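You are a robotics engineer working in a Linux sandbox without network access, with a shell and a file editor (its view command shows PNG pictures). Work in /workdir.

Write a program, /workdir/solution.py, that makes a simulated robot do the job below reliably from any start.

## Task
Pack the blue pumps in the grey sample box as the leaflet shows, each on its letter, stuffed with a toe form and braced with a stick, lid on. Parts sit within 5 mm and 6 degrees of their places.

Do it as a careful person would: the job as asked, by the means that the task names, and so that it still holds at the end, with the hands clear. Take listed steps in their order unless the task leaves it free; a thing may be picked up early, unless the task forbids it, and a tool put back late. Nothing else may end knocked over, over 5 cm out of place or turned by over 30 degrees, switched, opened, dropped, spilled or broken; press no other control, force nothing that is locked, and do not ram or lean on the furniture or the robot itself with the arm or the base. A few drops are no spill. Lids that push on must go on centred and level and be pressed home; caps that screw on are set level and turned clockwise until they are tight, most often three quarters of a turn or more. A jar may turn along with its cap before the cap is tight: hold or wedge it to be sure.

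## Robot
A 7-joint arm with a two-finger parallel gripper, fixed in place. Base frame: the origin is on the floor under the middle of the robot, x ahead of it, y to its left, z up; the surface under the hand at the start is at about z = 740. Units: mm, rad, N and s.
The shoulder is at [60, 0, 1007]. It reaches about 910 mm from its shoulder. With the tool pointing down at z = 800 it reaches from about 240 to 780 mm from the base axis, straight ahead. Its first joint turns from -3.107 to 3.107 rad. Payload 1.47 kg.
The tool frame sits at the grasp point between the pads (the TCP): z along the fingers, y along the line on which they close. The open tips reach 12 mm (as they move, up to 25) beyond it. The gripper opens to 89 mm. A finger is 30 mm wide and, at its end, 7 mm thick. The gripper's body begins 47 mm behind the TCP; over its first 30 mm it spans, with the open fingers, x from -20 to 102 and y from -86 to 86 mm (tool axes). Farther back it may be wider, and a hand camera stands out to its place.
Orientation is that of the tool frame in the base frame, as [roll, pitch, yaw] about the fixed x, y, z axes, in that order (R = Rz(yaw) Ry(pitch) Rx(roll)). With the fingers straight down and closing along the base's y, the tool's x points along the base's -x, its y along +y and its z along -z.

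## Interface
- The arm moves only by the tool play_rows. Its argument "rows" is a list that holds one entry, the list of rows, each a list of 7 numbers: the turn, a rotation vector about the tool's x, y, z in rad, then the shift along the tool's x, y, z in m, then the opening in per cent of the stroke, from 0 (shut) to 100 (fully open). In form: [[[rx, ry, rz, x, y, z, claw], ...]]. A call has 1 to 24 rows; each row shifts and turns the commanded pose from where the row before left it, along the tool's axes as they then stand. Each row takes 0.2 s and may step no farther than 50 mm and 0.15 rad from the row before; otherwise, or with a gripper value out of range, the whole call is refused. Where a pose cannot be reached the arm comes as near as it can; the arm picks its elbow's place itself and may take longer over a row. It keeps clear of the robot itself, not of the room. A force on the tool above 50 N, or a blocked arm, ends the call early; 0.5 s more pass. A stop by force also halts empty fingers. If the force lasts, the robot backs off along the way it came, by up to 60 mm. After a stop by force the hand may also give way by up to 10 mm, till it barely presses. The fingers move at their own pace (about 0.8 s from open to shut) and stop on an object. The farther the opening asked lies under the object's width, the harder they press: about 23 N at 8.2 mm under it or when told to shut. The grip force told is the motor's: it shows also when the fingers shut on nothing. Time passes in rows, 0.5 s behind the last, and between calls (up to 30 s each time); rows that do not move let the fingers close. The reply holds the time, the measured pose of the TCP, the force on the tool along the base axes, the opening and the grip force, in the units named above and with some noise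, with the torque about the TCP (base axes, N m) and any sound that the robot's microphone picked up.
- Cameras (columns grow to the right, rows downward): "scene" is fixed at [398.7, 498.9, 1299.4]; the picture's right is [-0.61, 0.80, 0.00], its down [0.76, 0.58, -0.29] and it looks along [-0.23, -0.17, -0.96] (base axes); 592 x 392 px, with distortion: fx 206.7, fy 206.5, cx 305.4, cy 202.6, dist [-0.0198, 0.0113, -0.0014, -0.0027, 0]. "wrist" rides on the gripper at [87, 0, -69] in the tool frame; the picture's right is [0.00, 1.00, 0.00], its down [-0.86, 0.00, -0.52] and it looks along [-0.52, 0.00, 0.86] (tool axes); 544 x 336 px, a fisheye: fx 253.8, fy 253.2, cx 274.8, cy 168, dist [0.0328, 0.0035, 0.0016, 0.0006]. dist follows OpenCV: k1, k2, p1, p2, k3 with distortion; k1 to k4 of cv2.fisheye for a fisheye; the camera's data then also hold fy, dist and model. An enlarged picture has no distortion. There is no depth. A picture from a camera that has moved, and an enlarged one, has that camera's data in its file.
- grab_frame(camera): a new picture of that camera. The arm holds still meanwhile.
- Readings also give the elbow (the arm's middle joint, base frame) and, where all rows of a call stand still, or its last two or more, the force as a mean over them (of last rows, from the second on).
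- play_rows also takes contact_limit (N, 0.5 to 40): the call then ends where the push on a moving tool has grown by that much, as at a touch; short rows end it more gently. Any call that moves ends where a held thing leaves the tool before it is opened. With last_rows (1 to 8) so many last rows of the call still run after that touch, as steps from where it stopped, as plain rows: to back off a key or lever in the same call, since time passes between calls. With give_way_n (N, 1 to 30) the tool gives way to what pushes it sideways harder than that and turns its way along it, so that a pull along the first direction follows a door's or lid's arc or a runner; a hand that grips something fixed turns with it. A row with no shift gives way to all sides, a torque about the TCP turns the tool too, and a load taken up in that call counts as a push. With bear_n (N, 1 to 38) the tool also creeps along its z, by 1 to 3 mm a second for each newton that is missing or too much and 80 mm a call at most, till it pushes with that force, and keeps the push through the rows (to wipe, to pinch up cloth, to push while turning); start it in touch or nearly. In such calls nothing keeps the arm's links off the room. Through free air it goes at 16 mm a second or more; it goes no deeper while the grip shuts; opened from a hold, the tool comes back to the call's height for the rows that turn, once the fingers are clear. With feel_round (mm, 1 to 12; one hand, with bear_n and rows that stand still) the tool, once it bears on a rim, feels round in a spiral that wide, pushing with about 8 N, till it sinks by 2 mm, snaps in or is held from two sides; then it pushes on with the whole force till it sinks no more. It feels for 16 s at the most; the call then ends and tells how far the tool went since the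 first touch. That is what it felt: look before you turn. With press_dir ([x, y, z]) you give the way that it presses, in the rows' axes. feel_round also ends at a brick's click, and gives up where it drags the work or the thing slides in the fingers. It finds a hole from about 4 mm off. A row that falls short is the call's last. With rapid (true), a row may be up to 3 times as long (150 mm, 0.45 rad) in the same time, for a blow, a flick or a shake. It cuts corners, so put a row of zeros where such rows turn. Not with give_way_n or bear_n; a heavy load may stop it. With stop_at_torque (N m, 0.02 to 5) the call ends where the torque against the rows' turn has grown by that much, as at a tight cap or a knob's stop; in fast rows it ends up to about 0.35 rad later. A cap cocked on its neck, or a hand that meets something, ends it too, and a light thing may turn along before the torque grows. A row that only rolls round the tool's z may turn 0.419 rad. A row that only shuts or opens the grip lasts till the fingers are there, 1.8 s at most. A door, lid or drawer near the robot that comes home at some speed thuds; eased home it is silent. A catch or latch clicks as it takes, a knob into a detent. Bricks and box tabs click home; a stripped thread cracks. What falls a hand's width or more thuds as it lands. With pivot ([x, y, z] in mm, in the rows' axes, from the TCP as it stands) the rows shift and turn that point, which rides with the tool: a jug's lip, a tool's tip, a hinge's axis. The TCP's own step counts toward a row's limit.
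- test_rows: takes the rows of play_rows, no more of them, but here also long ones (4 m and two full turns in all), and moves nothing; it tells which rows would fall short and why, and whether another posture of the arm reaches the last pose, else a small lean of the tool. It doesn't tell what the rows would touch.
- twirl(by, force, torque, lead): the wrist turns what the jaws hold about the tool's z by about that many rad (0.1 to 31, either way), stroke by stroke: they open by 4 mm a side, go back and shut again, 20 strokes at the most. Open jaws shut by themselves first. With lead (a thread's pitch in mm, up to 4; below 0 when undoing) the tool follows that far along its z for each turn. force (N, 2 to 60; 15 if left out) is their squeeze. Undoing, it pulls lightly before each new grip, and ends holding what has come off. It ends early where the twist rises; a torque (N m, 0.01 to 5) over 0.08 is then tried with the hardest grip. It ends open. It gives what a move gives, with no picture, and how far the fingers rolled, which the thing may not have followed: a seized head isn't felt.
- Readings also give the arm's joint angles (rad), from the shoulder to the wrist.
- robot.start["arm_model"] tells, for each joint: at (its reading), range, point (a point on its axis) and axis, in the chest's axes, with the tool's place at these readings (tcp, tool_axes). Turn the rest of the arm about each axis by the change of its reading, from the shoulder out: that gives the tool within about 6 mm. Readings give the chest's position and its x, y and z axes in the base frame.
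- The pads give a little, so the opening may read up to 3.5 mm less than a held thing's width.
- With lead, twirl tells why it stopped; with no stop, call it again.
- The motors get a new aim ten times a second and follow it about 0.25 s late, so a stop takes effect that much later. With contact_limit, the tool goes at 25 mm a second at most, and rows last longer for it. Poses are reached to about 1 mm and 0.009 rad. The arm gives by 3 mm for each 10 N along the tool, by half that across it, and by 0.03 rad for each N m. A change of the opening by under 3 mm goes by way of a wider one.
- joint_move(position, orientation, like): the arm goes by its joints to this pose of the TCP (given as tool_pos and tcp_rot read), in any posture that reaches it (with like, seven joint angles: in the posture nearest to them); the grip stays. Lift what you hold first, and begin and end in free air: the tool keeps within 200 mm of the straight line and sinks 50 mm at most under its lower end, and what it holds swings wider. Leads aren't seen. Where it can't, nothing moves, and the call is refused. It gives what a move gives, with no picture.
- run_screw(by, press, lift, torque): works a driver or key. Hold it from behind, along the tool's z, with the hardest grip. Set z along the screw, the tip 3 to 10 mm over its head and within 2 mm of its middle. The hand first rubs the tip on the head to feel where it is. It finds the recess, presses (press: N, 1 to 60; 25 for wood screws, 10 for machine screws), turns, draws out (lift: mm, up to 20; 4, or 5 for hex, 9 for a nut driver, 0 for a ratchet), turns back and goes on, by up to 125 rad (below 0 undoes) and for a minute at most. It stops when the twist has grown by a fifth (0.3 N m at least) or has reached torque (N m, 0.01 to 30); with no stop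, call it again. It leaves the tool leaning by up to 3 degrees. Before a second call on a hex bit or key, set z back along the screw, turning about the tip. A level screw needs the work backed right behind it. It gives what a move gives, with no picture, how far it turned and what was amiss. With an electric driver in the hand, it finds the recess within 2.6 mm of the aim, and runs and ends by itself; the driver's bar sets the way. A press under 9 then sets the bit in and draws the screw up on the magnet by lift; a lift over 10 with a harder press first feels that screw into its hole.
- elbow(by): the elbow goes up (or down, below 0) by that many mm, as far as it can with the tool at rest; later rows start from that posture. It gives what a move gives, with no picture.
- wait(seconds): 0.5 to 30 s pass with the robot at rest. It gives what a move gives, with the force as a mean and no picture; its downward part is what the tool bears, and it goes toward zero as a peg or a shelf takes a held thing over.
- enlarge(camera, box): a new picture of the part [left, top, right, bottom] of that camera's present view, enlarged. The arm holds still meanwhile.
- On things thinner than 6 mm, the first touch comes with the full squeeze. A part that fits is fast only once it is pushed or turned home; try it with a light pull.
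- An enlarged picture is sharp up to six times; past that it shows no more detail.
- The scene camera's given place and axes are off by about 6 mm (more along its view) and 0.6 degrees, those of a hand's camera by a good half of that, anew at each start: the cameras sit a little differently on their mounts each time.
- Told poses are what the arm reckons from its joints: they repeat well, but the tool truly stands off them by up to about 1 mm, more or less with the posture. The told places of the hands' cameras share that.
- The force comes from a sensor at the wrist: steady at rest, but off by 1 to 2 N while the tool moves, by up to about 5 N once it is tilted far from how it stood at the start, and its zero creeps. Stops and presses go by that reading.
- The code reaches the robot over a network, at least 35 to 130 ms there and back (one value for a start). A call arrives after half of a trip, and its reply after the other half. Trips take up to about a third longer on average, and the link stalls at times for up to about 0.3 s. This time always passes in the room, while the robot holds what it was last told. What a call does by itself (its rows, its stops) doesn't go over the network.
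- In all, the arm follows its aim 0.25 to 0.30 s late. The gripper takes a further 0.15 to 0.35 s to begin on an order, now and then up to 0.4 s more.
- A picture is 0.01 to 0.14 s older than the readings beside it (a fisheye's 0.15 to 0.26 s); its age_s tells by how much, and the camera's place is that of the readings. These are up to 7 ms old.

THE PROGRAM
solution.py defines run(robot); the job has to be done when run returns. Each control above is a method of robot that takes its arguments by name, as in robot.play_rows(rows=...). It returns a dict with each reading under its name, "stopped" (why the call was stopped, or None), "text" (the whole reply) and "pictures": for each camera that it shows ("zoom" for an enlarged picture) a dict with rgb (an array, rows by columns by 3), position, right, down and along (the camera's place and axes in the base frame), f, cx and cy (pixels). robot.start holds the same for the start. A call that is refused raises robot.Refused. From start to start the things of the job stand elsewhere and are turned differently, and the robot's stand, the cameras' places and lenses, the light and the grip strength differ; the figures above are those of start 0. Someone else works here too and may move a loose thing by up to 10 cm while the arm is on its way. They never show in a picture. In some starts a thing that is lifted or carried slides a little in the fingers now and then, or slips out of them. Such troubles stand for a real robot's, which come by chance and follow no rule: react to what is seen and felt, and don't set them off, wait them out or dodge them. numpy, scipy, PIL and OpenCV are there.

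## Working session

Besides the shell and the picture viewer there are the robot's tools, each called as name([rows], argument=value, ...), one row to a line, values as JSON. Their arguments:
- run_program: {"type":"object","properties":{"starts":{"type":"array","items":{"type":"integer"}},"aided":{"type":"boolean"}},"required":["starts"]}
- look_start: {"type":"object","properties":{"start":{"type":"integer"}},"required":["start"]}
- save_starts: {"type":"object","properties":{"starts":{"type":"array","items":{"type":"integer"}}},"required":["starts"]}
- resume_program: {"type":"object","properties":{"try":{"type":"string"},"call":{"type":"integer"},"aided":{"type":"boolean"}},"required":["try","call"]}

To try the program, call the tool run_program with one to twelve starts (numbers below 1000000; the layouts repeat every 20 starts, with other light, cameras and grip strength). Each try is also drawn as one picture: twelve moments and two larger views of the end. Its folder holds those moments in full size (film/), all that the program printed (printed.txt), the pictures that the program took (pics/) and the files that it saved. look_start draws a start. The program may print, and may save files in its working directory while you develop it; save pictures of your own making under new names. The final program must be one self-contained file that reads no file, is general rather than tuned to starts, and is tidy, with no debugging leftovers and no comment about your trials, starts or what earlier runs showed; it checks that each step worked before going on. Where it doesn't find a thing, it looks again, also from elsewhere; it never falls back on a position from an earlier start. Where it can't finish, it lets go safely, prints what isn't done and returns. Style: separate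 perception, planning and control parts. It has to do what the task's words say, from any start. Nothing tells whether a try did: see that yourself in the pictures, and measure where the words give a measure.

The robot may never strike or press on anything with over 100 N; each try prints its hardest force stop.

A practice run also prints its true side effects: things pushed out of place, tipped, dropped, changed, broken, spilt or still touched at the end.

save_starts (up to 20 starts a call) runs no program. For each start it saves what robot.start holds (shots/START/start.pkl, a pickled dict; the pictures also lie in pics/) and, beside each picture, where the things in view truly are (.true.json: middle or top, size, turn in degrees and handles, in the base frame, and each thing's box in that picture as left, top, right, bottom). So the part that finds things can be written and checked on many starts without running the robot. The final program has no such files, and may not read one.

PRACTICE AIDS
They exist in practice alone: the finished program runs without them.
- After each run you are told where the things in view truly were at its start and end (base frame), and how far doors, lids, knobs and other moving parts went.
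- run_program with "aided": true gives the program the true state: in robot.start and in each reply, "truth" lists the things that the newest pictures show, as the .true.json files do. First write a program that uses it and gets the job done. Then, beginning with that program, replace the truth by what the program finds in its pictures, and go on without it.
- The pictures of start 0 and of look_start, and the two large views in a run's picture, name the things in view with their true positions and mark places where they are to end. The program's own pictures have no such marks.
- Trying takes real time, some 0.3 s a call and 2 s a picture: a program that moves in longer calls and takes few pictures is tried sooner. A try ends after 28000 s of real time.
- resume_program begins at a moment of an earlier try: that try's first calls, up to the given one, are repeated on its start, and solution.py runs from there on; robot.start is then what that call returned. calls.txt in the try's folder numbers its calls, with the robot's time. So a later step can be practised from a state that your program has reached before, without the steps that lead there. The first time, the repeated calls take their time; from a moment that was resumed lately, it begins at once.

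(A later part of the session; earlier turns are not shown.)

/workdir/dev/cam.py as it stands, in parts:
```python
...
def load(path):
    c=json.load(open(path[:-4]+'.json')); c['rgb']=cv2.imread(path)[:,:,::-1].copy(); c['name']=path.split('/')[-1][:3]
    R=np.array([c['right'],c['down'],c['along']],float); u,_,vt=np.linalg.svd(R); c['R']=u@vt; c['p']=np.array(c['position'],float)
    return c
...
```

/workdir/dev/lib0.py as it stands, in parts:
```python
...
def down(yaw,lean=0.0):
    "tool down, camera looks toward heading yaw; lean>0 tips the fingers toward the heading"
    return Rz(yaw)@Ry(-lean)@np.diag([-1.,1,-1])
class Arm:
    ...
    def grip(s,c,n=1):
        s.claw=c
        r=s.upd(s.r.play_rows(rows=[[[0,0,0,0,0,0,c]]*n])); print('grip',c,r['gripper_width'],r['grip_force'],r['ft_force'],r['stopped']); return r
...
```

```bash
cd /workdir
mkdir -p dev/src; cat > dev/src/10_geometry.py <<'E'
"""Packs a pair of pumps into the sample box in the leaflet's order.

Divider, pumps, toe forms, sticks, carton and sachet, lid.  Every part is found by fitting a
coloured model of it to the edges in wrist-camera pictures: before it is gripped, while it
is held, and after it was put down.  Units are mm, rad and N; poses are 4 x 4 matrices.
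"""
import itertools

import cv2
import numpy as np
from scipy.spatial.transform import Rotation

# ======================================================================================
# Geometry
# ======================================================================================

rad = np.radians
UP = np.array([0.0, 0.0, 1.0])


def shift(x=0.0, y=0.0, z=0.0):
    pose = np.eye(4)
    pose[:3, 3] = x, y, z
    return pose


def turn(x=0.0, y=0.0, z=0.0):
    """The pose that turns by this rotation vector."""
    pose = np.eye(4)
    pose[:3, :3] = cv2.Rodrigues(np.array([x, y, z], float))[0]
    return pose


def motion(step):
    """The pose for a shift and a rotation vector, given as six numbers."""
    return shift(*step[:3]) @ turn(*step[3:])


def inverse(pose):
    return np.linalg.inv(pose)


def carry(pose, points):
    return np.asarray(points, float) @ pose[:3, :3].T + pose[:3, 3]


def unit(vectors):
    vectors = np.asarray(vectors, float)
    return vectors / (np.linalg.norm(vectors, axis=-1, keepdims=True) + 1e-12)


def wrap(angle):
    return (angle + np.pi) % (2 * np.pi) - np.pi


def heading(pose):
    return np.arctan2(pose[1, 0], pose[0, 0])


def tilt(pose):
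    return np.arccos(np.clip(pose[2, 2], -1, 1))


def rotation_vector(pose):
    return Rotation.from_matrix(pose[:3, :3]).as_rotvec()


def gap(a, b):
    """Distance and angle between two poses."""
    between = inverse(a) @ b
    return np.linalg.norm(between[:3, 3]), np.linalg.norm(rotation_vector(between))


def blend(a, b, share):
    """The pose this share of the way from a to b."""
    pose = a @ turn(*rotation_vector(inverse(a) @ b) * share)
    pose[:3, 3] = a[:3, 3] + (b[:3, 3] - a[:3, 3]) * share
    return pose


def raised(pose, by):
    return shift(z=by) @ pose


def at_height(pose, z):
    return raised(pose, z - pose[2, 3])


E
cat > dev/src/20_mesh.py <<'E'
# ======================================================================================
# Models of the parts and of the hand
# ======================================================================================

COLOURS = {
    "table": (200, 185, 150), "charcoal": (85, 88, 86), "rim": (110, 113, 110),
    "lining": (165, 162, 150), "floor": (205, 200, 182), "print": (165, 170, 190),
    "kraft": (150, 110, 62), "cut": (205, 160, 100), "blue": (35, 52, 112),
    "black": (48, 46, 44), "white": (238, 235, 226), "pulp": (222, 216, 204),
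    "cane": (210, 198, 135), "wood": (165, 122, 72), "red": (175, 35, 32),
    "band": (70, 140, 200), "hand": (42, 40, 36), "ground": (85, 88, 78),
    "steel": (110, 135, 160), "green": (105, 140, 100), "paper": (225, 220, 200),
}
COLOUR_INDEX = {name: index for index, name in enumerate(COLOURS)}
PALETTE = np.array(list(COLOURS.values()), np.float32)


def sheet(grid, colours, closed=False):
    """Triangles between the rows of a grid of points; one colour, or one for each strip."""
    grid = np.asarray(grid, float)
    if closed:
        grid = np.concatenate([grid, grid[:, :1]], axis=1)
    if isinstance(colours, str):
        colours = [colours] * (len(grid) - 1)
    pieces = []
    for low, high, colour in zip(grid, grid[1:], colours):
        pieces.append((np.stack([low[:-1], low[1:], high[1:]], axis=1), colour))
        pieces.append((np.stack([low[:-1], high[1:], high[:-1]], axis=1), colour))
    return pieces


def fan(ring, colour):
    """Triangles that fill a convex ring of points."""
    ring = np.asarray(ring, float)
    return [(np.stack([np.broadcast_to(ring[0], ring[2:].shape), ring[1:-1], ring[2:]], 1), colour)]


def rectangle(x0, x1, y0, y1, z):
    return np.array([(x0, y0, z), (x1, y0, z), (x1, y1, z), (x0, y1, z)], float)


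def centred(length, width, z, x=0.0, y=0.0):
    return rectangle(x - length / 2, x + length / 2, y - width / 2, y + width / 2, z)


def tube(rings, colour, end_colour=None):
    """A closed solid through a series of convex rings."""
    return (sheet(rings, colour, closed=True) + fan(rings[0], colour)
            + fan(rings[-1], end_colour or colour))


def block(x0, x1, y0, y1, z0, z1, colour, top=None):
    return tube([rectangle(x0, x1, y0, y1, z0), rectangle(x0, x1, y0, y1, z1)], colour, top)


def moved(pieces, pose):
    return [(carry(pose, triangles), colour) for triangles, colour in pieces]


class Shape:
    """A coloured triangle mesh with the edges at which a picture of it may show a step."""

    def __init__(self, pieces, hints=()):
        triangles = np.concatenate([piece for piece, _ in pieces])
        colours = np.concatenate([[COLOUR_INDEX[c]] * len(piece) for piece, c in pieces])
        normals = np.cross(triangles[:, 1] - triangles[:, 0], triangles[:, 2] - triangles[:, 0])
        self.kept = np.linalg.norm(normals, axis=1) > 1e-6
        self.triangles, self.colours = triangles[self.kept], colours[self.kept]
        self.corners = self.triangles.reshape(-1, 3)
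        _, label = np.unique(self.corners.round(3) + 0.0, axis=0, return_inverse=True)
        label = label.ravel()
        sides = {}
        for face, k in itertools.product(range(len(self.triangles)), range(3)):
            a, b, c = (3 * face + (k + i) % 3 for i in range(3))
            sides.setdefault(frozenset((label[a], label[b])), []).append((a, b, c, face))
        # For each edge: its ends, then the far corner of the face on either side.
        self.edges = np.array([(*uses[0][:3], uses[-1][2]) for uses in sides.values()])
        faces = np.array([(uses[0][3], uses[-1][3]) for uses in sides.values()])
        normals = unit(normals[self.kept])
        creased = np.abs(np.sum(normals[faces[:, 0]] * normals[faces[:, 1]], axis=1)) < 0.6
        self.marked = creased | (self.colours[faces[:, 0]] != self.colours[faces[:, 1]])
        self.low, self.high = self.corners.min(axis=0), self.corners.max(axis=0)
        self.middle = (self.low + self.high) / 2
        self.radius = np.linalg.norm(self.corners - self.middle, axis=1).max()


E
sed -i 's/def __init__(self, pieces, hints=()):/def __init__(self, pieces):/' dev/src/20_mesh.py
cat > dev/src/30_vision.py <<'E'
# ======================================================================================
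# Perception: cameras and model fitting
# ======================================================================================

# Brightness and two colour differences; the colour differences count more, since shade
# changes them less.
OPPONENT = np.array([[1 / 3, 1 / 3, 1 / 3], [1.6, -1.6, 0.0], [-0.8, -0.8, 1.6]], np.float32)


class View:
    """One picture with its camera."""

    def __init__(self, picture, mount=np.zeros(6)):
        self.rgb = np.asarray(picture["rgb"])
        self.told = shift(*picture["position"])
        axes = np.array([picture["right"], picture["down"], picture["along"]], float).T
        self.told[:3, :3] = Rotation.from_matrix(axes).as_matrix()
        self.focal = np.array([picture["f"], picture.get("fy", picture["f"])], float)
        self.centre = np.array([picture["cx"], picture["cy"]], float) - 0.5
        self.fisheye = picture["dist"] if picture.get("model") == "fisheye" else None
        self.size = np.array(self.rgb.shape[1::-1])
        self.cues = cv2.GaussianBlur(self.rgb.astype(np.float32), (0, 0), 0.7) @ OPPONENT.T
        self.hand = []
        self.remount(mount)

    def remount(self, mount):
        self.pose = self.told @ motion(mount)
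        self.origin = self.pose[:3, 3]

    def _bend(self, angle):
        square = angle * angle
        k1, k2, k3, k4 = self.fisheye
        return 1 + square * (k1 + square * (k2 + square * (k3 + square * k4)))

    def pixels_of(self, local):
        """Pixels of points that are given in the camera's own axes."""
        if self.fisheye is None:
            flat = local[..., :2] / np.maximum(local[..., 2:], 1e-3)
        else:
            radius = np.linalg.norm(local[..., :2], axis=-1, keepdims=True) + 1e-9
            angle = np.arctan2(radius, local[..., 2:])
            flat = local[..., :2] / radius * angle * self._bend(angle)
        return flat * self.focal + self.centre

    def project(self, points):
        return self.pixels_of((np.asarray(points, float) - self.origin) @ self.pose[:3, :3])

    def rays(self, pixels):
        flat = (np.asarray(pixels, float) - self.centre) / self.focal
        if self.fisheye is None:
            local = np.concatenate([flat, np.ones_like(flat[..., :1])], axis=-1)
        else:
            bent = np.linalg.norm(flat, axis=-1, keepdims=True) + 1e-9
            angle = bent
            for _ in range(8):
                angle = bent / self._bend(angle)
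            local = np.concatenate([flat / bent * np.sin(angle), np.cos(angle)], axis=-1)
        return unit(local) @ self.pose[:3, :3].T

    def on_plane(self, pixels, z):
        rays = self.rays(pixels)
        return self.origin + rays * (z - self.origin[2]) / np.minimum(rays[..., 2:], -1e-3)

    def shows(self, pixels, margin=3):
        inside = np.all((pixels > margin) & (pixels < self.size - 1 - margin), axis=-1)
        if self.fisheye is not None:
            inside &= np.linalg.norm(pixels - self.centre, axis=-1) < 0.49 * self.size[0]
        return inside

    def read(self, pixels, image=None):
        """The picture's values at a two-dimensional array of pixels."""
        pixels = np.clip(pixels, -1e4, 1e4).astype(np.float32)
        return cv2.remap(self.cues if image is None else image, pixels[..., 0], pixels[..., 1],
                         cv2.INTER_LINEAR, borderMode=cv2.BORDER_REPLICATE)


def cast(origin, rays, scene):
    """Depth, colour and number of the first of the scene's (shape, pose) that each ray meets."""
    depth = np.full(len(rays), np.inf)
    colour = np.full(len(rays), COLOUR_INDEX["table"])
    owner = np.full(len(rays), -1)
    for number, (shape, pose) in enumerate(scene):
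        eye = (origin - pose[:3, 3]) @ pose[:3, :3]
        local = rays @ pose[:3, :3]
        reach = shape.middle - eye
        near = np.flatnonzero(reach @ reach - np.maximum(local @ reach, 0) ** 2 < shape.radius ** 2)
        if not len(near):
            continue
        a, b, c = (shape.triangles - eye).transpose(1, 0, 2)
        volume = np.sum(a * np.cross(b, c), axis=1)
        walls = [np.cross(p, q).T * np.sign(volume) for p, q in ((a, b), (b, c), (c, a))]
        for part in np.array_split(near, 1 + len(near) * len(volume) // 400000):
            u, v, w = (local[part] @ wall for wall in walls)
            with np.errstate(divide="ignore", invalid="ignore"):
                hits = np.where((u >= 0) & (v >= 0) & (w > 0), np.abs(volume) / (u + v + w), np.inf)
            first = hits.argmin(axis=1)
            found = hits[np.arange(len(part)), first]
            closer = found < depth[part]
            part = part[closer]
            depth[part], colour[part], owner[part] = found[closer], shape.colours[first[closer]], number
    return depth, colour, owner


class Outline:
    """Points on the edges of a shape that one view should show, and the steps found near them."""

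    def __init__(self, view, shape, pose, others, reach, count=260):
        self.view = view
        a, b, left, right = shape.corners[shape.edges.T]
        eye = carry(inverse(pose), view.origin)
        across = np.cross(a - eye, b - eye)
        folds = np.sum(across * (left - eye), axis=1) * np.sum(across * (right - eye), axis=1) > 0
        edges = np.flatnonzero(folds | shape.marked)
        lengths = np.linalg.norm(np.cross(unit(a - eye), unit(b - eye)), axis=1)[edges]
        ends = np.cumsum(lengths)
        spacing = max(ends[-1] / (2.5 * count), 3 / view.focal[0])
        stations = np.arange(spacing / 2, ends[-1], spacing)
        slot = np.searchsorted(ends, stations)
        self.edges, self.shares = edges[slot], ((ends[slot] - stations) / lengths[slot])[:, None]
        along = (b - a)[self.edges]
        self.points = a[self.edges] + along * self.shares
        world = carry(pose, self.points)
        self.pixels = view.project(world)
        tangents = unit(view.project(carry(pose, self.points + 0.2 * unit(along))) - self.pixels)
        self.normals = tangents @ np.array([[0.0, 1.0], [-1.0, 0.0]])
        self.depths = np.linalg.norm(world - view.origin, axis=1)
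        self._keep(view.shows(self.pixels))
        scene = [(shape, pose), *view.hand, *others]
        self._keep(cast(view.origin, view.rays(self.pixels), scene)[0] > self.depths - 1.0)
        self._predict_steps(scene)
        self._measure_steps(reach)

    def _keep(self, chosen):
        for name in ("edges", "shares", "points", "pixels", "normals", "depths"):
            setattr(self, name, getattr(self, name)[chosen])

    def _predict_steps(self, scene):
        """Drops points next to something in front, and notes the colours to either side."""
        view = self.view
        sides = self.pixels + np.array([-3.5, -1.0, 1.0, 3.5])[:, None, None] * self.normals
        depth, colour, owner = (values.reshape(4, -1) for values in
                                cast(view.origin, view.rays(sides.reshape(-1, 2)), scene))
        clear = ~np.any((owner > 0) & (depth < self.depths - 4), axis=0)
        clear &= np.any(owner[1:3] == 0, axis=0)
        self._keep(clear)
        self.steps = (PALETTE[colour[2]] - PALETTE[colour[1]])[clear] @ OPPONENT.T
        self.plain = np.linalg.norm(self.steps, axis=1) < 18

    def _measure_steps(self, reach):
        """For each point, how well the picture shows its step at each offset across the edge."""
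        self.scales = self.view.focal[0] / self.depths
        self.strength = np.zeros((0, 3))
        self.offsets = np.arange(-1.0, 2.0)
        if not len(self.points):
            return
        half = int(np.clip(reach * np.median(self.scales), 3, 90))
        self.offsets = np.arange(-half, half + 1.0)
        line = self.pixels[:, None] + np.arange(-half - 1, half + 2)[:, None] * self.normals[:, None]
        tangents = self.normals[:, None, ::-1] * (1, -1)
        profile = sum(self.view.read(line + k * tangents) for k in (-1.5, 0, 1.5)) / 3
        slope = profile[:, 2:] - profile[:, :-2]
        expected = np.linalg.norm(self.steps, axis=1, keepdims=True)
        signed = np.einsum("nkc,nc->nk", slope, unit(self.steps))
        signed *= np.clip(signed / (np.linalg.norm(slope, axis=2) + 1e-6) / 0.6, 0, 1)
        response = np.where(self.plain[:, None], np.linalg.norm(slope, axis=2), signed.clip(0))
        response *= self.view.shows(line[:, 1:-1], 1)
        self.strength = response ** 2 / (response ** 2 + (6 + 0.07 * expected) ** 2)
        self.response = response
        self.weights = np.where(self.plain, 0.4, 1.0)

    def match(self, width):
        """Each point's offset in pixels to its best step within about this width, and its worth."""
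        if not len(self.points):
            return np.zeros(0), np.zeros(0)
        low, mid, high = self.response[:, :-2], self.response[:, 1:-1], self.response[:, 2:]
        spread = np.maximum(width * self.scales, 1.2)[:, None]
        worth = self.strength[:, 1:-1] * ((mid >= low) & (mid > high))
        best = np.argmax(worth * np.exp(-0.5 * (self.offsets[1:-1] / spread) ** 2), axis=1)
        low, mid, high, worth = (v[np.arange(len(best)), best] for v in (low, mid, high, worth))
        fine = np.clip(0.5 * (low - high) / np.minimum(low - 2 * mid + high, -1e-6), -0.5, 0.5)
        return self.offsets[1:-1][best] + fine, worth * (worth > 0.2)

    def slide(self, pose, mount=np.eye(4)):
        """How far, in pixels across their edges, the points lie from where they were laid out."""
        local = carry(inverse(self.view.pose @ mount) @ pose, self.points)
        return np.sum((self.view.pixels_of(local) - self.pixels) * self.normals, axis=1)


E
cat > dev/off.py <<'E'
"offline helpers on top of src"
import sys,glob,json,pickle,os
for f in sorted(glob.glob('/workdir/dev/src/*.py')): exec(compile(open(f).read(),f,'exec'))
def save(n,im): cv2.imwrite(f'/workdir/dev/v/{n}.png',np.ascontiguousarray(im[:,:,::-1]) if im.ndim==3 else im)
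def pic(path):
    c=json.load(open(path[:-4]+'.json')); c['rgb']=cv2.imread(path)[:,:,::-1].copy(); return c
def calviews(n='005'):
    C=pickle.load(open(f'/workdir/dev/cal_{n}.pkl','rb')); V={}
    for k,c in C.items():
        d=dict(c); d.update(position=c['p'],right=c['R'][0],down=c['R'][1],along=c['R'][2],cx=c['cx']+.5,cy=c['cy']+.5); V[k]=View(d)
    return V
def draw(view,items,others=(),sc=1,width=1.5,crop=False):
    im=cv2.resize(view.rgb,None,fx=sc,fy=sc,interpolation=cv2.INTER_CUBIC); P=[]
    for i,(s,p) in enumerate(items):
        o=Outline(view,s,p,[x for j,x in enumerate(items) if j!=i]+list(others),4); off,w=o.match(width)
        for q,a,b,pl,k in zip(o.pixels,off,w,o.plain,o.scales):
            col=(0,255,0) if b>0 and abs(a)<max(1.2,k*.8) else ((255,160,0) if pl else (255,0,0))
            u,v=((q+.5)*sc).astype(int); im[v:v+1+(sc>1),u:u+1+(sc>1)]=col
        P.append(o.pixels)
    if crop:
        P=np.vstack(P)*sc
        if len(P):
            c=(P.min(0)+P.max(0))/2; h=int((P.max(0)-P.min(0)).max()/2+12); im=cv2.resize(cv2.getRectSubPix(im,(2*h,2*h),tuple(map(float,np.round(c)+.5))),(crop,crop),interpolation=cv2.INTER_AREA)
        else: im=cv2.resize(im,(crop,crop))
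    return im
def grid(ims,cols):
    H=max(i.shape[0] for i in ims);W=max(i.shape[1] for i in ims)
    ims=[cv2.copyMakeBorder(i,0,H-i.shape[0],0,W-i.shape[1],0) for i in ims]
    while len(ims)%cols: ims.append(np.zeros_like(ims[0]))
    return np.vstack([np.hstack(ims[r:r+cols]) for r in range(0,len(ims),cols)])
def shapefit(build,x0,sig,views,others=(),widths=(4,3,2,1.5,1,1,.8),verbose=True,count=400):
    "build(x)->list of (pieces,pose)"
    x=np.array(x0,float); x0=x.copy(); sig=np.broadcast_to(np.array(sig,float),x.shape)
    for wd in widths:
        items=[(Shape(p),T) for p,T in build(x)]
        O=[(i,Outline(v,s,T,[y for j,y in enumerate(items) if j!=i]+list(others),wd*2.5,count)) for v in views for i,(s,T) in enumerate(items)]
        O=[(i,o) for i,o in O if len(o.points)]
        M=[o.match(wd) for _,o in O]
        off=np.concatenate([m[0]/o.scales for m,(_,o) in zip(M,O)]); w=np.concatenate([m[1]*o.weights for m,(_,o) in zip(M,O)])
        def sl(x):
            B=build(x); cs=[np.concatenate([q for q,_ in p])[items[i][0].kept].reshape(-1,3) for i,(p,T) in enumerate(B)]; r=[]
            for i,o in O:
                e=items[i][0].edges[o.edges]; P=cs[i][e[:,0]]*(1-o.shares)+cs[i][e[:,1]]*o.shares
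                r.append(np.sum((o.view.project(carry(B[i][1],P))-o.pixels)*o.normals,1)/o.scales)
            return np.concatenate(r)
        J=np.stack([sl(x+np.eye(len(x))[k]*sig[k]*.01)/.01 for k in range(len(x))],1); d=np.zeros(len(x))
        for it in range(8):
            r=off-J@d; ww=w/(1+(r/(wd*.5))**2)**2/.7**2
            d=np.linalg.solve(J.T@(J*ww[:,None])+np.eye(len(x)),J.T@(ww*off)-(x-x0)/sig)
        x=x+d*sig
        if verbose: print(wd,len(off),'med',np.median(np.abs(off[w>0])).round(2),'inl',np.mean((np.abs(off)<1)&(w>0)).round(2))
    return x
np.set_printoptions(suppress=True,linewidth=200,precision=2)
E
cat > dev/f_box.py <<'E'
exec(open('/workdir/dev/off.py').read())
V=calviews()
PX=np.array([0,4,12,24,36,55,75,95,115,130,145,160,175,190,210,241.])
def box(x):
    L,W,H,t,fz,bx,bz,px,py,pw,pl,pd,x0,y0=x[:14]
    p=sheet([centred(L,W,0),centred(L,W,H),centred(L-2*t,W-2*t,H),centred(L-2*t,W-2*t,fz)],['charcoal','rim','lining'],True)+fan(centred(L-2*t,W-2*t,fz),'floor')
    e=W/2-t; xe=L/2-t
    p+=sheet([[(bx,-e,fz),(bx,0,fz),(bx,e,fz)],[(bx,-e,bz),(bx,0,bz),(bx,e,bz)]],'lining')
    for s in (1,-1):
        p+=sheet([rectangle(bx,xe,*sorted((0,s*e)),bz),centred(pw,pl,bz,px,s*py),centred(pw,pl,bz-pd,px,s*py)],['floor','lining'],True)+fan(centred(pw,pl,bz-pd,px,s*py),'floor')
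    a,b=x[14:30],x[30:46]
    pr=sheet([np.c_[PX-120.5,a,PX*0+fz+.1],np.c_[PX-120.5,-b,PX*0+fz+.1]],'print')
    p+=moved(pr,shift(x0,y0))+moved(pr,shift(x0,-y0)@turn(z=np.pi)@np.diag([1,-1,1,1]))
    return [(p,shift(x[46],x[47],740)@turn(z=x[48]))]
a=[1,10,20,24,25,23,20,19,18,23,28,30,29,25,16,.3]; b=[1,10,20,24,25,23,21,21,22,29,37,40,39,33,19,.3]
x0=[316,184,94,2.5,2.7,109,60,133,42,35,58,10,-23.6,46]+a+b+[505,15,-np.pi/2]
sig=[1,1,1,.5,1,3,8,3,3,3,3,4,2,2]+[3]*32+[2,2,.02]
vs=[V[n] for n in ('006','011','015','020','024','029','033')]
x=shapefit(box,x0,sig,vs,widths=(5,4,3,2,1.5,1,1))
print(dict(zip('L,W,H,t,fz,bx,bz,px,py,pw,pl,pd,x0,y0'.split(','),x.round(1).tolist()))); print(x[14:30].round(1).tolist(),x[30:46].round(1).tolist(),x[46:],np.degrees(x[48]))
it=[(Shape(p),T) for p,T in box(x)]
save('a',grid([draw(v,it,sc=2,crop=640) for v in (vs[0],vs[2],vs[4],vs[5])],2))
E
time python3 dev/f_box.py
```

```text
5 5366 med 0.96 inl 0.49
4 5366 med 0.4 inl 0.71
3 5363 med 0.31 inl 0.72
2 5368 med 0.23 inl 0.72
1.5 5368 med 0.2 inl 0.71
1 5372 med 0.17 inl 0.71
1 5371 med 0.17 inl 0.71
{'L': 315.6, 'W': 183.6, 'H': 94.3, 't': 2.2, 'fz': 1.3, 'bx': 109.7, 'bz': 61.1, 'px': 132.6, 'py': 42.0, 'pw': 35.7, 'pl': 58.1, 'pd': 9.7, 'x0': -23.0, 'y0': 45.6}
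[2.5, 13.2, 21.1, 24.7, 26.1, 23.0, 20.6, 18.9, 17.1, 23.4, 27.5, 30.4, 29.4, 26.1, 16.9, 1.0] [3.0, 13.3, 21.5, 25.1, 26.4, 23.5, 20.8, 21.2, 23.5, 31.7, 37.4, 40.7, 39.5, 35.2, 23.2, 1.6] [505.31  14.95  -1.56] -89.55165881231427
real	0m1.660s
user	0m2.192s
sys	0m0.466s
```

View /workdir/dev/v/a.png

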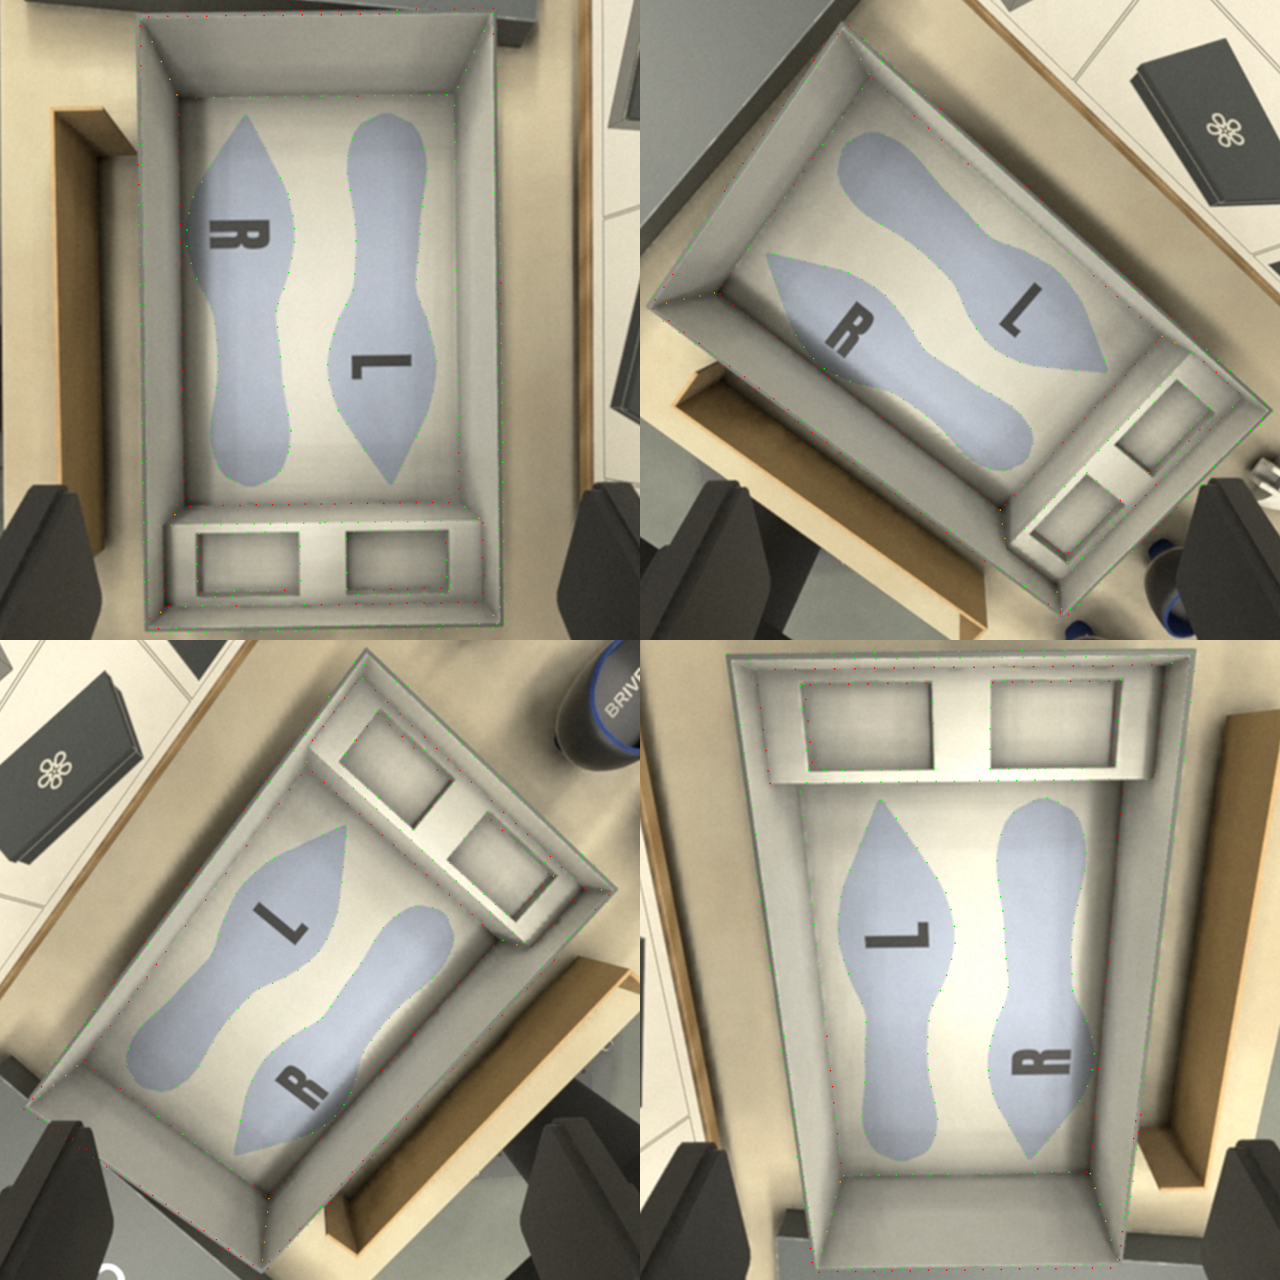

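```bash
cd /workdir
python3 - <<'E'
p='/workdir/dev/src/30_vision.py'; s=open(p).read()
s=s.replace("""        edges = np.flatnonzero(folds | shape.marked)
""","""        facing = unit(np.cross(b - a, left - a))
        hollow = np.sum(facing * unit(right - a), axis=1) * np.sign(np.sum(facing * (eye - a), axis=1))
        edges = np.flatnonzero(folds | (shape.marked & (hollow < 0.02)))
""")
open(p,'w').write(s)
E
cat > dev/f_shoe.py <<'E'
exec(open('/workdir/dev/off.py').read())
V=calviews()
# sole: x, left, right, z
SX=np.array([-116,-111,-100,-85,-70,-55,-42,-26,-10,4,20,36,55.])
sole=np.array([[7,7,42],[16,16,42],[23,23,42],[25,25,41.7],[24,24,40.7],[22,22,38],[21,21,34],[20,21,28],[19,22,21.5],[21,28,16],[26,35,11],[29,39,7.5],[28,38,5.5]],float)
# cup columns back->front: bottom(x,y,z) bulge(x,y,z) rim(x,y,z)
cup=np.array([[-117,0,38,-122,0,58,-117,0,81],[-113,14,38,-117,17,58,-113,15,80],[-101,24,38,-103,27,57,-101,25,76],[-85,26,38,-85,30,55,-85,28,68],[-65,24,35,-65,28,46,-65,27,55],[-44,21.5,30,-44,22.5,35,-44,22.5,39]],float)
# vamp rings: xs, xt, left, right, zb, zt, fullness
vamp=np.array([[4,49,22,29,15,42,.75],[30,58,30,40,7,38,.75],[48,66,31,41,4,35,.75],[68,76,27,36,3,31,.8],[88,90,18.5,24,3,24,.8],[108,108,8,11,3,16,.8],[122,122,.6,.6,4,7,.8]],float)
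disc=np.array([11.5,-4,11.8]); heel=np.array([-96,9,-94,17.])
def pump(sole,cup,vamp,disc,heel):
    l=np.c_[SX,sole[:,0],sole[:,2]]; r=np.c_[SX,-sole[:,1],sole[:,2]]; d=[0,0,4.5]
    p=sheet([l-d,l,r,r-d,l-d],'black')
    c=cup.reshape(-1,3,3).copy(); c[0,:,1]=0; c=np.concatenate([c[:0:-1]*[1,-1,1],c]).transpose(1,0,2)
    inw=unit(np.c_[np.minimum(c[2][:,0],-90)*0+np.maximum(c[2][:,0],-92)-c[2][:,0],-c[2][:,1],0*c[2][:,0]])
    p+=sheet([c[0],c[1],c[2]-[0,0,2],c[2],c[2]+inw*2.5,c[1]+inw*2.5,c[0]+inw*2.5+[0,0,4]],['black','black','blue','blue','blue','blue'])
    a=np.linspace(0,np.pi,13); rings=[]
    for xs,xt,L,R,zb,zt,f in vamp:
        s=np.sin(a).clip(0)**f; k=np.cos(a); k=np.sign(k)*np.abs(k)**f
        rings.append(np.c_[xs+(xt-xs)*s,(L-R)/2+(L+R)/2*k,zb+(zt-zb)*s])
    rings[0][:,1]+=np.cos(a)*0+np.sin(2*a)*disc[3]
    p+=sheet(rings,'blue')
    a=np.linspace(0,2*np.pi,16,endpoint=False); x=disc[0]+disc[2]*np.cos(a)
    p+=fan(np.c_[x,disc[1]+disc[2]*np.sin(a),np.interp(disc[0],SX,sole[:,2])+.6-(x-disc[0])*disc[4]],'white')
    a=a[::2]
    p+=tube([np.c_[xx+rr*np.cos(a),rr*np.sin(a),a*0+z] for xx,rr,z in ((heel[0],heel[1],0),(heel[0],heel[1]+2,18),(heel[2],heel[3],37))],'blue')
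    return p
disc=np.r_[disc,5,.31]
parts=[sole,cup,vamp,disc,heel]; sz=np.cumsum([p.size for p in parts])
def un(x): return [q.reshape(p.shape) for q,p in zip(np.split(x[:sz[-1]],sz[:-1]),parts)]
def build(x):
    p=pump(*un(x)); e=x[sz[-1]:]
    return [(p,shift(e[0],e[1],740)@turn(z=e[2])),(moved(p,np.diag([1,-1,1,1.])),shift(e[3],e[4],740)@turn(z=e[5]))]
x0=np.r_[np.concatenate([p.ravel() for p in parts]),473,-314,-np.pi/2,374,-314,-np.pi/2]
sv=np.ones_like(vamp)*2.5; sv[:,6]=.1; sv[1:,:2]=1.5
sig=np.r_[np.tile([1.5,1.5,.4],len(SX)),np.ones(cup.size)*2,sv.ravel(),[2,2,1,3,.02],[3,2,3,3],.5,.3,.003,1,1,.02]
names=['038','043','049','054','060','065','071','076','082','087','093','098','104','109']
vs=[V[n] for n in names]
x=shapefit(build,x0,sig,vs,widths=(4,3,3,2,2,1.5,1,1))
for q in un(x): print(q.round(1) if q.shape!=vamp.shape else q.round(2))
print(x[sz[-1]:],np.degrees(x[sz[-1]:][[2,5]])); np.save('dev/shoe.npy',x)
it=[(Shape(p),T) for p,T in build(x)]
save('a',grid([draw(V[n],it,sc=2,crop=620) for n in ('054','065','076','104')],2))
E
time python3 dev/f_shoe.py
```

```text
4 14374 med 1.01 inl 0.48
3 15380 med 0.39 inl 0.74
3 14837 med 0.36 inl 0.78
2 15115 med 0.34 inl 0.79
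2 14995 med 0.33 inl 0.8
1.5 15101 med 0.32 inl 0.8
1 15142 med 0.29 inl 0.79
1 15375 med 0.3 inl 0.78
[[ 7.6  7.1 42.1]
 [17.9 17.5 41.8]
 [23.6 23.8 42.2]
 [27.2 25.8 41.9]
 [25.2 25.1 40.6]
 [22.4 21.9 37.8]
 [20.9 21.3 33.4]
 [19.5 21.6 27.2]
 [17.7 22.6 20.4]
 [18.8 27.9 15.9]
 [28.  36.  11. ]
 [30.7 40.7  7.1]
 [30.3 40.7  5.5]]
[[-120.6   -0.    39.3 -124.1   -0.    60.3 -116.8   -0.    82. ]
 [-115.4   15.9   40.  -118.    17.5   61.2 -113.2   15.9   81.6]
 [-101.9   25.5   39.6 -104.9   26.8   57.3 -103.4   25.    79. ]
 [ -84.9   28.6   42.5  -85.7   30.3   55.4  -85.4   29.7   70. ]
 [ -64.2   26.    36.2  -64.5   27.5   47.8  -65.    26.9   57.1]
 [ -43.8   23.1   30.5  -45.8   23.6   37.2  -45.7   23.5   36.7]]
[[  1.05  50.34  19.74  28.44  14.79  36.27   0.82]
 [ 31.44  56.26  30.27  40.16   4.32  36.98   0.73]
 [ 46.95  65.49  31.29  41.42   0.63  33.14   0.83]
 [ 70.1   76.04  27.14  36.06   0.84  29.18   0.86]
 [ 87.17  90.54  19.21  26.03   0.58  23.48   0.89]
 [106.87 110.6    8.68  11.95   0.71  15.64   0.87]
 [122.2  122.57   0.9    1.47   3.5   10.61   0.79]]
[11.6 -4.1 12.1 10.6  0.3]
[-92.3  11.4 -95.5  18.7]
[ 472.95 -313.24   -1.57  373.85 -313.27   -1.57] [-89.9  -90.07]
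real	0m6.960s
user	0m10.875s
sys	0m0.556s
```

View /workdir/dev/v/a.png

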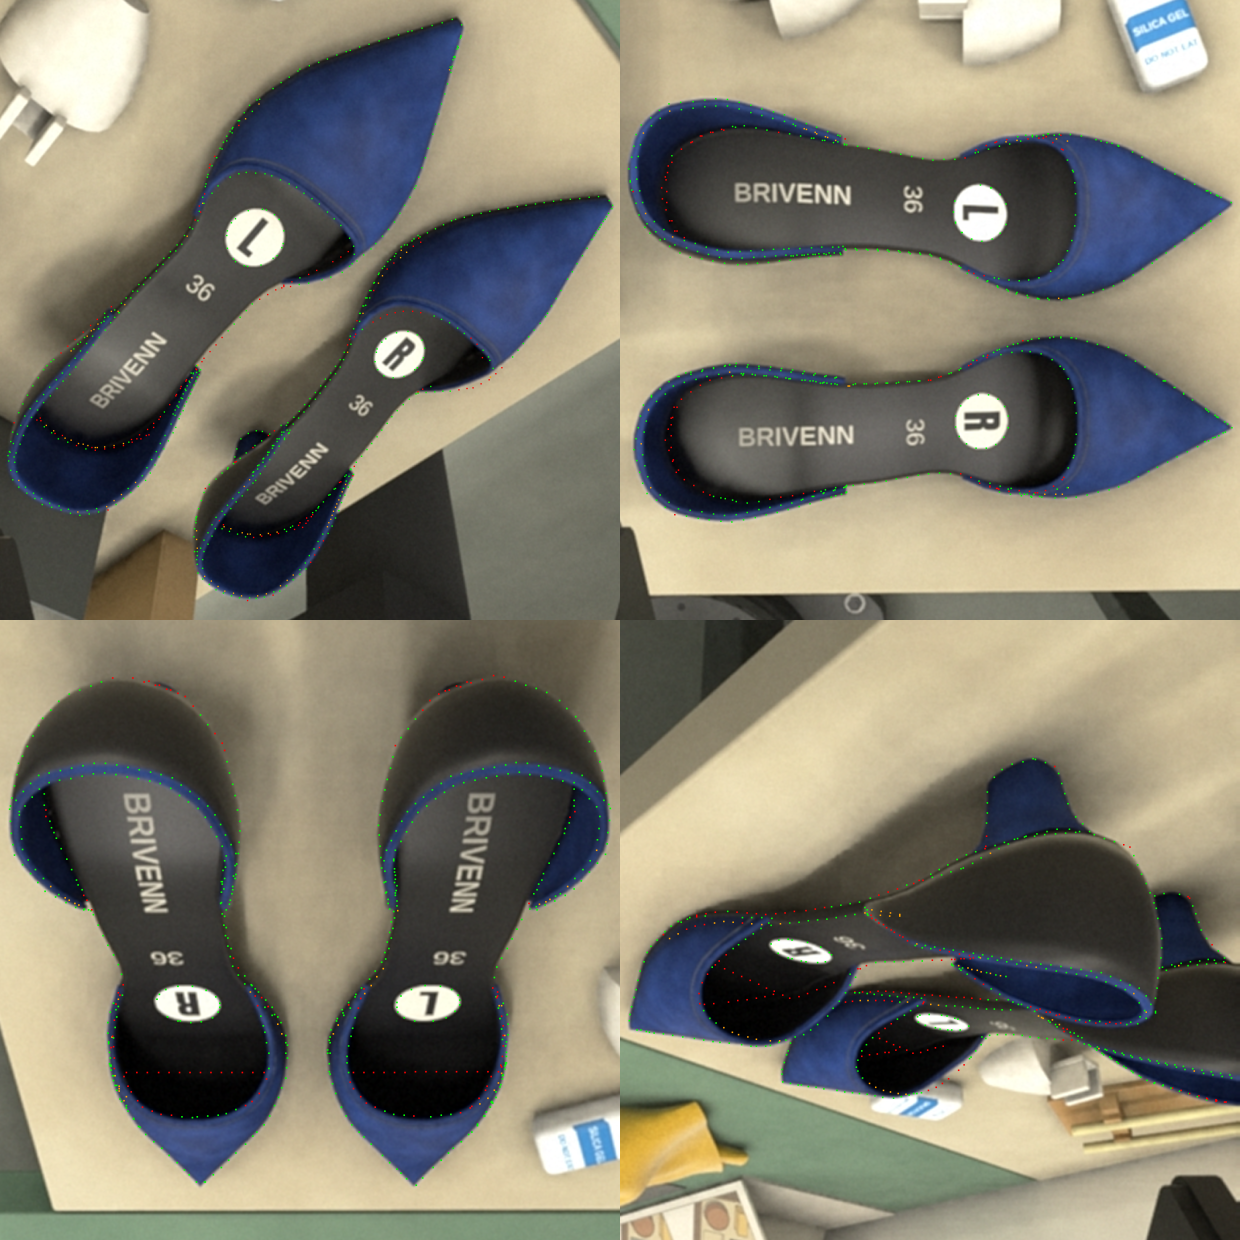

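```bash
cd /workdir; python3 - <<'E'
p='/workdir/dev/f_shoe.py'; s=open(p).read()
s=s.replace("""    p+=sheet(rings,'blue')
""","""    inner=[q+unit(np.c_[0*a,q[:,1].mean()-q[:,1],(q[:,2].min()-q[:,2])*.8])*2 for q in rings[:4]]
    p+=sheet([*inner[::-1],*rings],['black']*3+['blue']*7)+fan(inner[3],'black')
""").replace("20,36,55.])","20,36,55.,74])").replace("[28,38,5.5]],float)","[28,38,5.5],[24,32,5.]],float)").replace("(-96,9,-94,17.","(-93,11,-95,18.")
s=s.replace("x=shapefit(","sig[sz[-1]+1]=.05;x0[sz[-1]+4]=-314;sig[sz[-1]+4]=.05\nx=shapefit(").replace("for q in un(x): print(q.round(1) if q.shape!=vamp.shape else q.round(2))","for q in un(x): print((q.round(1) if q.shape!=vamp.shape else q.round(2)).tolist())")
open(p,'w').write(s)
E
python3 dev/f_shoe.py | tail -7
cat > dev/f_form.py <<'E'
exec(open('/workdir/dev/off.py').read())
V=calviews()
def form(x):
    xr,xn,xl,xf,lw,sw,z0,zf,z1,f=x[:10]; A=x[10:15]; H=x[15:20]; Z=x[20:25]
    a=np.linspace(0,np.pi,11); s=np.sin(a).clip(0)**f; k=np.sign(np.cos(a))*np.abs(np.cos(a))**f
    p=tube([np.c_[0*a+xx,w*k,z+(h-z)*s] for xx,w,h,z in zip(np.linspace(xr,xn,5),A,H,Z*0)],'pulp')
    p+=block(xl,xr,-sw,sw,z0,zf,'lining')
    for sg in (1,-1): p+=block(xl,xf,*sorted((sg*sw,sg*lw)),z0,z1,'lining','white')
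    return p
def build(x):
    p=form(x); e=x[25:]
    return [(p,shift(e[0],e[1],740)@turn(z=e[2])),(p,shift(e[3],e[4],740)@turn(z=e[5]))]
x0=np.r_[-12,31,-31,-10,10.5,6,10,18,31,.9,24.5,24,21.5,17,9.5,27,26,23,18,11,0,0,0,0,0,562,-329,-np.pi/2,575,-245,rad(-80)]
sig=np.r_[2,2,2,1,1.5,1.5,4,4,1,.1,[2]*10,[.01]*5,1,.3,.02,1,1,.02]
names=['039','044','050','055','061','066','072','077','083','088','094','099']
vs=[V[n] for n in names]
x=shapefit(build,x0,sig,vs,widths=(4,3,3,2,1.5,1,1,.7))
print(dict(zip('xr,xn,xl,xf,lw,sw,z0,zf,z1,f'.split(','),x.round(2).tolist())),x[10:20],x[25:],np.degrees(x[[27,30]]))
it=[(Shape(p),T) for p,T in build(x)]
ims=[draw(V[n],it[k:k+1],sc=2,crop=400) for n,k in (('055',0),('066',0),('072',1),('077',1),('094',0),('099',0))]
def divider(x):
    L,W,H,t=x[:4]
    return [(block(-L/2,L/2,-t/2,t/2,0,H,'kraft','cut')+block(L/2-t,L/2,-W/2,-t/2,0,H,'kraft','cut')+block(-L/2,-L/2+t,t/2,W/2,0,H,'kraft','cut'),shift(x[4],x[5],740)@turn(z=x[6]))]
vs=[V[n] for n in ('006','011','015','020','024','029','033')]
x=shapefit(divider,[259,56,70,2.5,361,6,rad(-89)],[2,2,1,1,2,2,.02],vs,widths=(3,2,1,1,.7)); print('div',x,np.degrees(x[6]))
ims+=[draw(V['024'],[(Shape(p),T) for p,T in divider(x)],sc=2,crop=400)]
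def sachet(x):
    L,W,H,c,b0,b1,zs=x[:7]
    def ring(i,z):
        l,w=L/2-i,W/2-i
        return np.array([(l,w-c),(l-c,w),(b1,w),(b0,w),(c-l,w),(-l,w-c),(-l,c-w),(c-l,-w),(b0,-w),(b1,-w),(l-c,-w),(l,c-w)])@np.eye(2,3)+[0,0,z]
    p=tube([ring(2,0),ring(0,zs),ring(0,H-zs),ring(2,H)],'white')
    p+=fan(rectangle(b0,b1,2-W/2,W/2-2,H+.1),'band')
    return [(p,shift(x[7],x[8],740)@turn(z=x[9]))]
vs=[V[n] for n in ('038','043','049','060','065','076','082','087','093','083','077')]
x=shapefit(sachet,[50,30,16,3,-7,7,3,550,-403,rad(21)],[1,1,.5,2,3,3,2,1,1,.02],vs,widths=(3,2,1,1,.7)); print('sachet',x,np.degrees(x[9]))
ims+=[draw(V[n],[(Shape(p),T) for p,T in sachet(x)],sc=3,crop=400) for n in ('077','060')]
save('a',grid(ims,3))
E
python3 dev/f_form.py
```

```text
1 13796 med 0.29 inl 0.81
[[7.5, 7.3, 42.0], [18.2, 17.9, 41.7], [23.3, 24.0, 42.1], [27.0, 25.1, 41.8], [24.7, 24.9, 40.6], [22.4, 21.7, 37.8], [20.8, 21.3, 33.5], [19.4, 21.6, 27.2], [17.6, 22.6, 20.3], [19.4, 29.0, 15.7], [27.5, 36.1, 10.8], [30.8, 41.1, 7.1], [28.2, 40.5, 5.5], [25.1, 33.8, 5.1]]
[[-121.2, 0.0, 39.1, -124.8, 0.0, 59.9, -117.6, 0.0, 82.0], [-116.0, 16.0, 39.6, -118.8, 17.5, 61.0, -113.8, 16.0, 81.6], [-102.8, 25.4, 39.8, -104.8, 27.2, 57.0, -104.1, 25.0, 78.9], [-84.9, 28.6, 42.0, -85.4, 30.2, 55.1, -85.9, 29.7, 70.0], [-64.3, 25.7, 36.4, -64.7, 27.4, 47.2, -65.1, 26.8, 56.6], [-45.5, 23.4, 32.2, -46.4, 23.6, 37.2, -46.3, 23.5, 36.7]]
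[[7.06, 49.9, 23.28, 32.56, 12.95, 37.78, 0.84], [32.12, 56.82, 30.47, 39.75, 2.57, 36.25, 0.69], [46.73, 65.49, 31.3, 41.35, 1.14, 32.87, 0.85], [69.86, 75.86, 27.01, 35.71, 0.78, 28.95, 0.86], [87.28, 90.53, 18.83, 25.44, 0.57, 23.2, 0.89], [106.85, 110.26, 8.38, 11.4, 0.82, 15.47, 0.85], [121.51, 121.94, 0.92, 1.37, 3.49, 10.59, 0.79]]
[10.9, -4.1, 12.1, 7.7, 0.3]
[-93.0, 11.4, -95.7, 19.1]
[ 472.92 -313.98   -1.57  373.88 -313.99   -1.57] [-89.93 -90.05]
4 7090 med 1.09 inl 0.44
3 6915 med 0.19 inl 0.82
3 6912 med 0.17 inl 0.81
2 6900 med 0.16 inl 0.83
1.5 6890 med 0.14 inl 0.84
1 6892 med 0.13 inl 0.84
1 6884 med 0.13 inl 0.83
0.7 6889 med 0.12 inl 0.84
{'xr': -11.23, 'xn': 31.54, 'xl': -29.8, 'xf': -9.87, 'lw': 8.91, 'sw': 5.08, 'z0': 9.2, 'zf': 16.26, 'z1': 30.28, 'f': 0.97} [24.31 24.2  21.49 16.98 10.11 24.96 23.74 19.72 14.87  9.15] [ 561.54 -329.12   -1.57  574.61 -244.49   -1.41] [-89.87 -80.63]
3 2590 med 0.69 inl 0.61
2 2589 med 0.19 inl 0.66
1 2585 med 0.13 inl 0.65
1 2583 med 0.13 inl 0.65
0.7 2585 med 0.12 inl 0.65
div [258.97  54.5   70.29   2.65 361.55   5.4   -1.56] -89.1808152276792
3 1645 med 0.77 inl 0.61
2 1649 med 0.51 inl 0.67
1 1638 med 0.34 inl 0.68
1 1633 med 0.27 inl 0.66
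0.7 1662 med 0.22 inl 0.66
sachet [  49.19   29.55   15.82    3.31   -6.93    6.86    3.92  549.79 -403.36    0.37] 21.035048331063834
```

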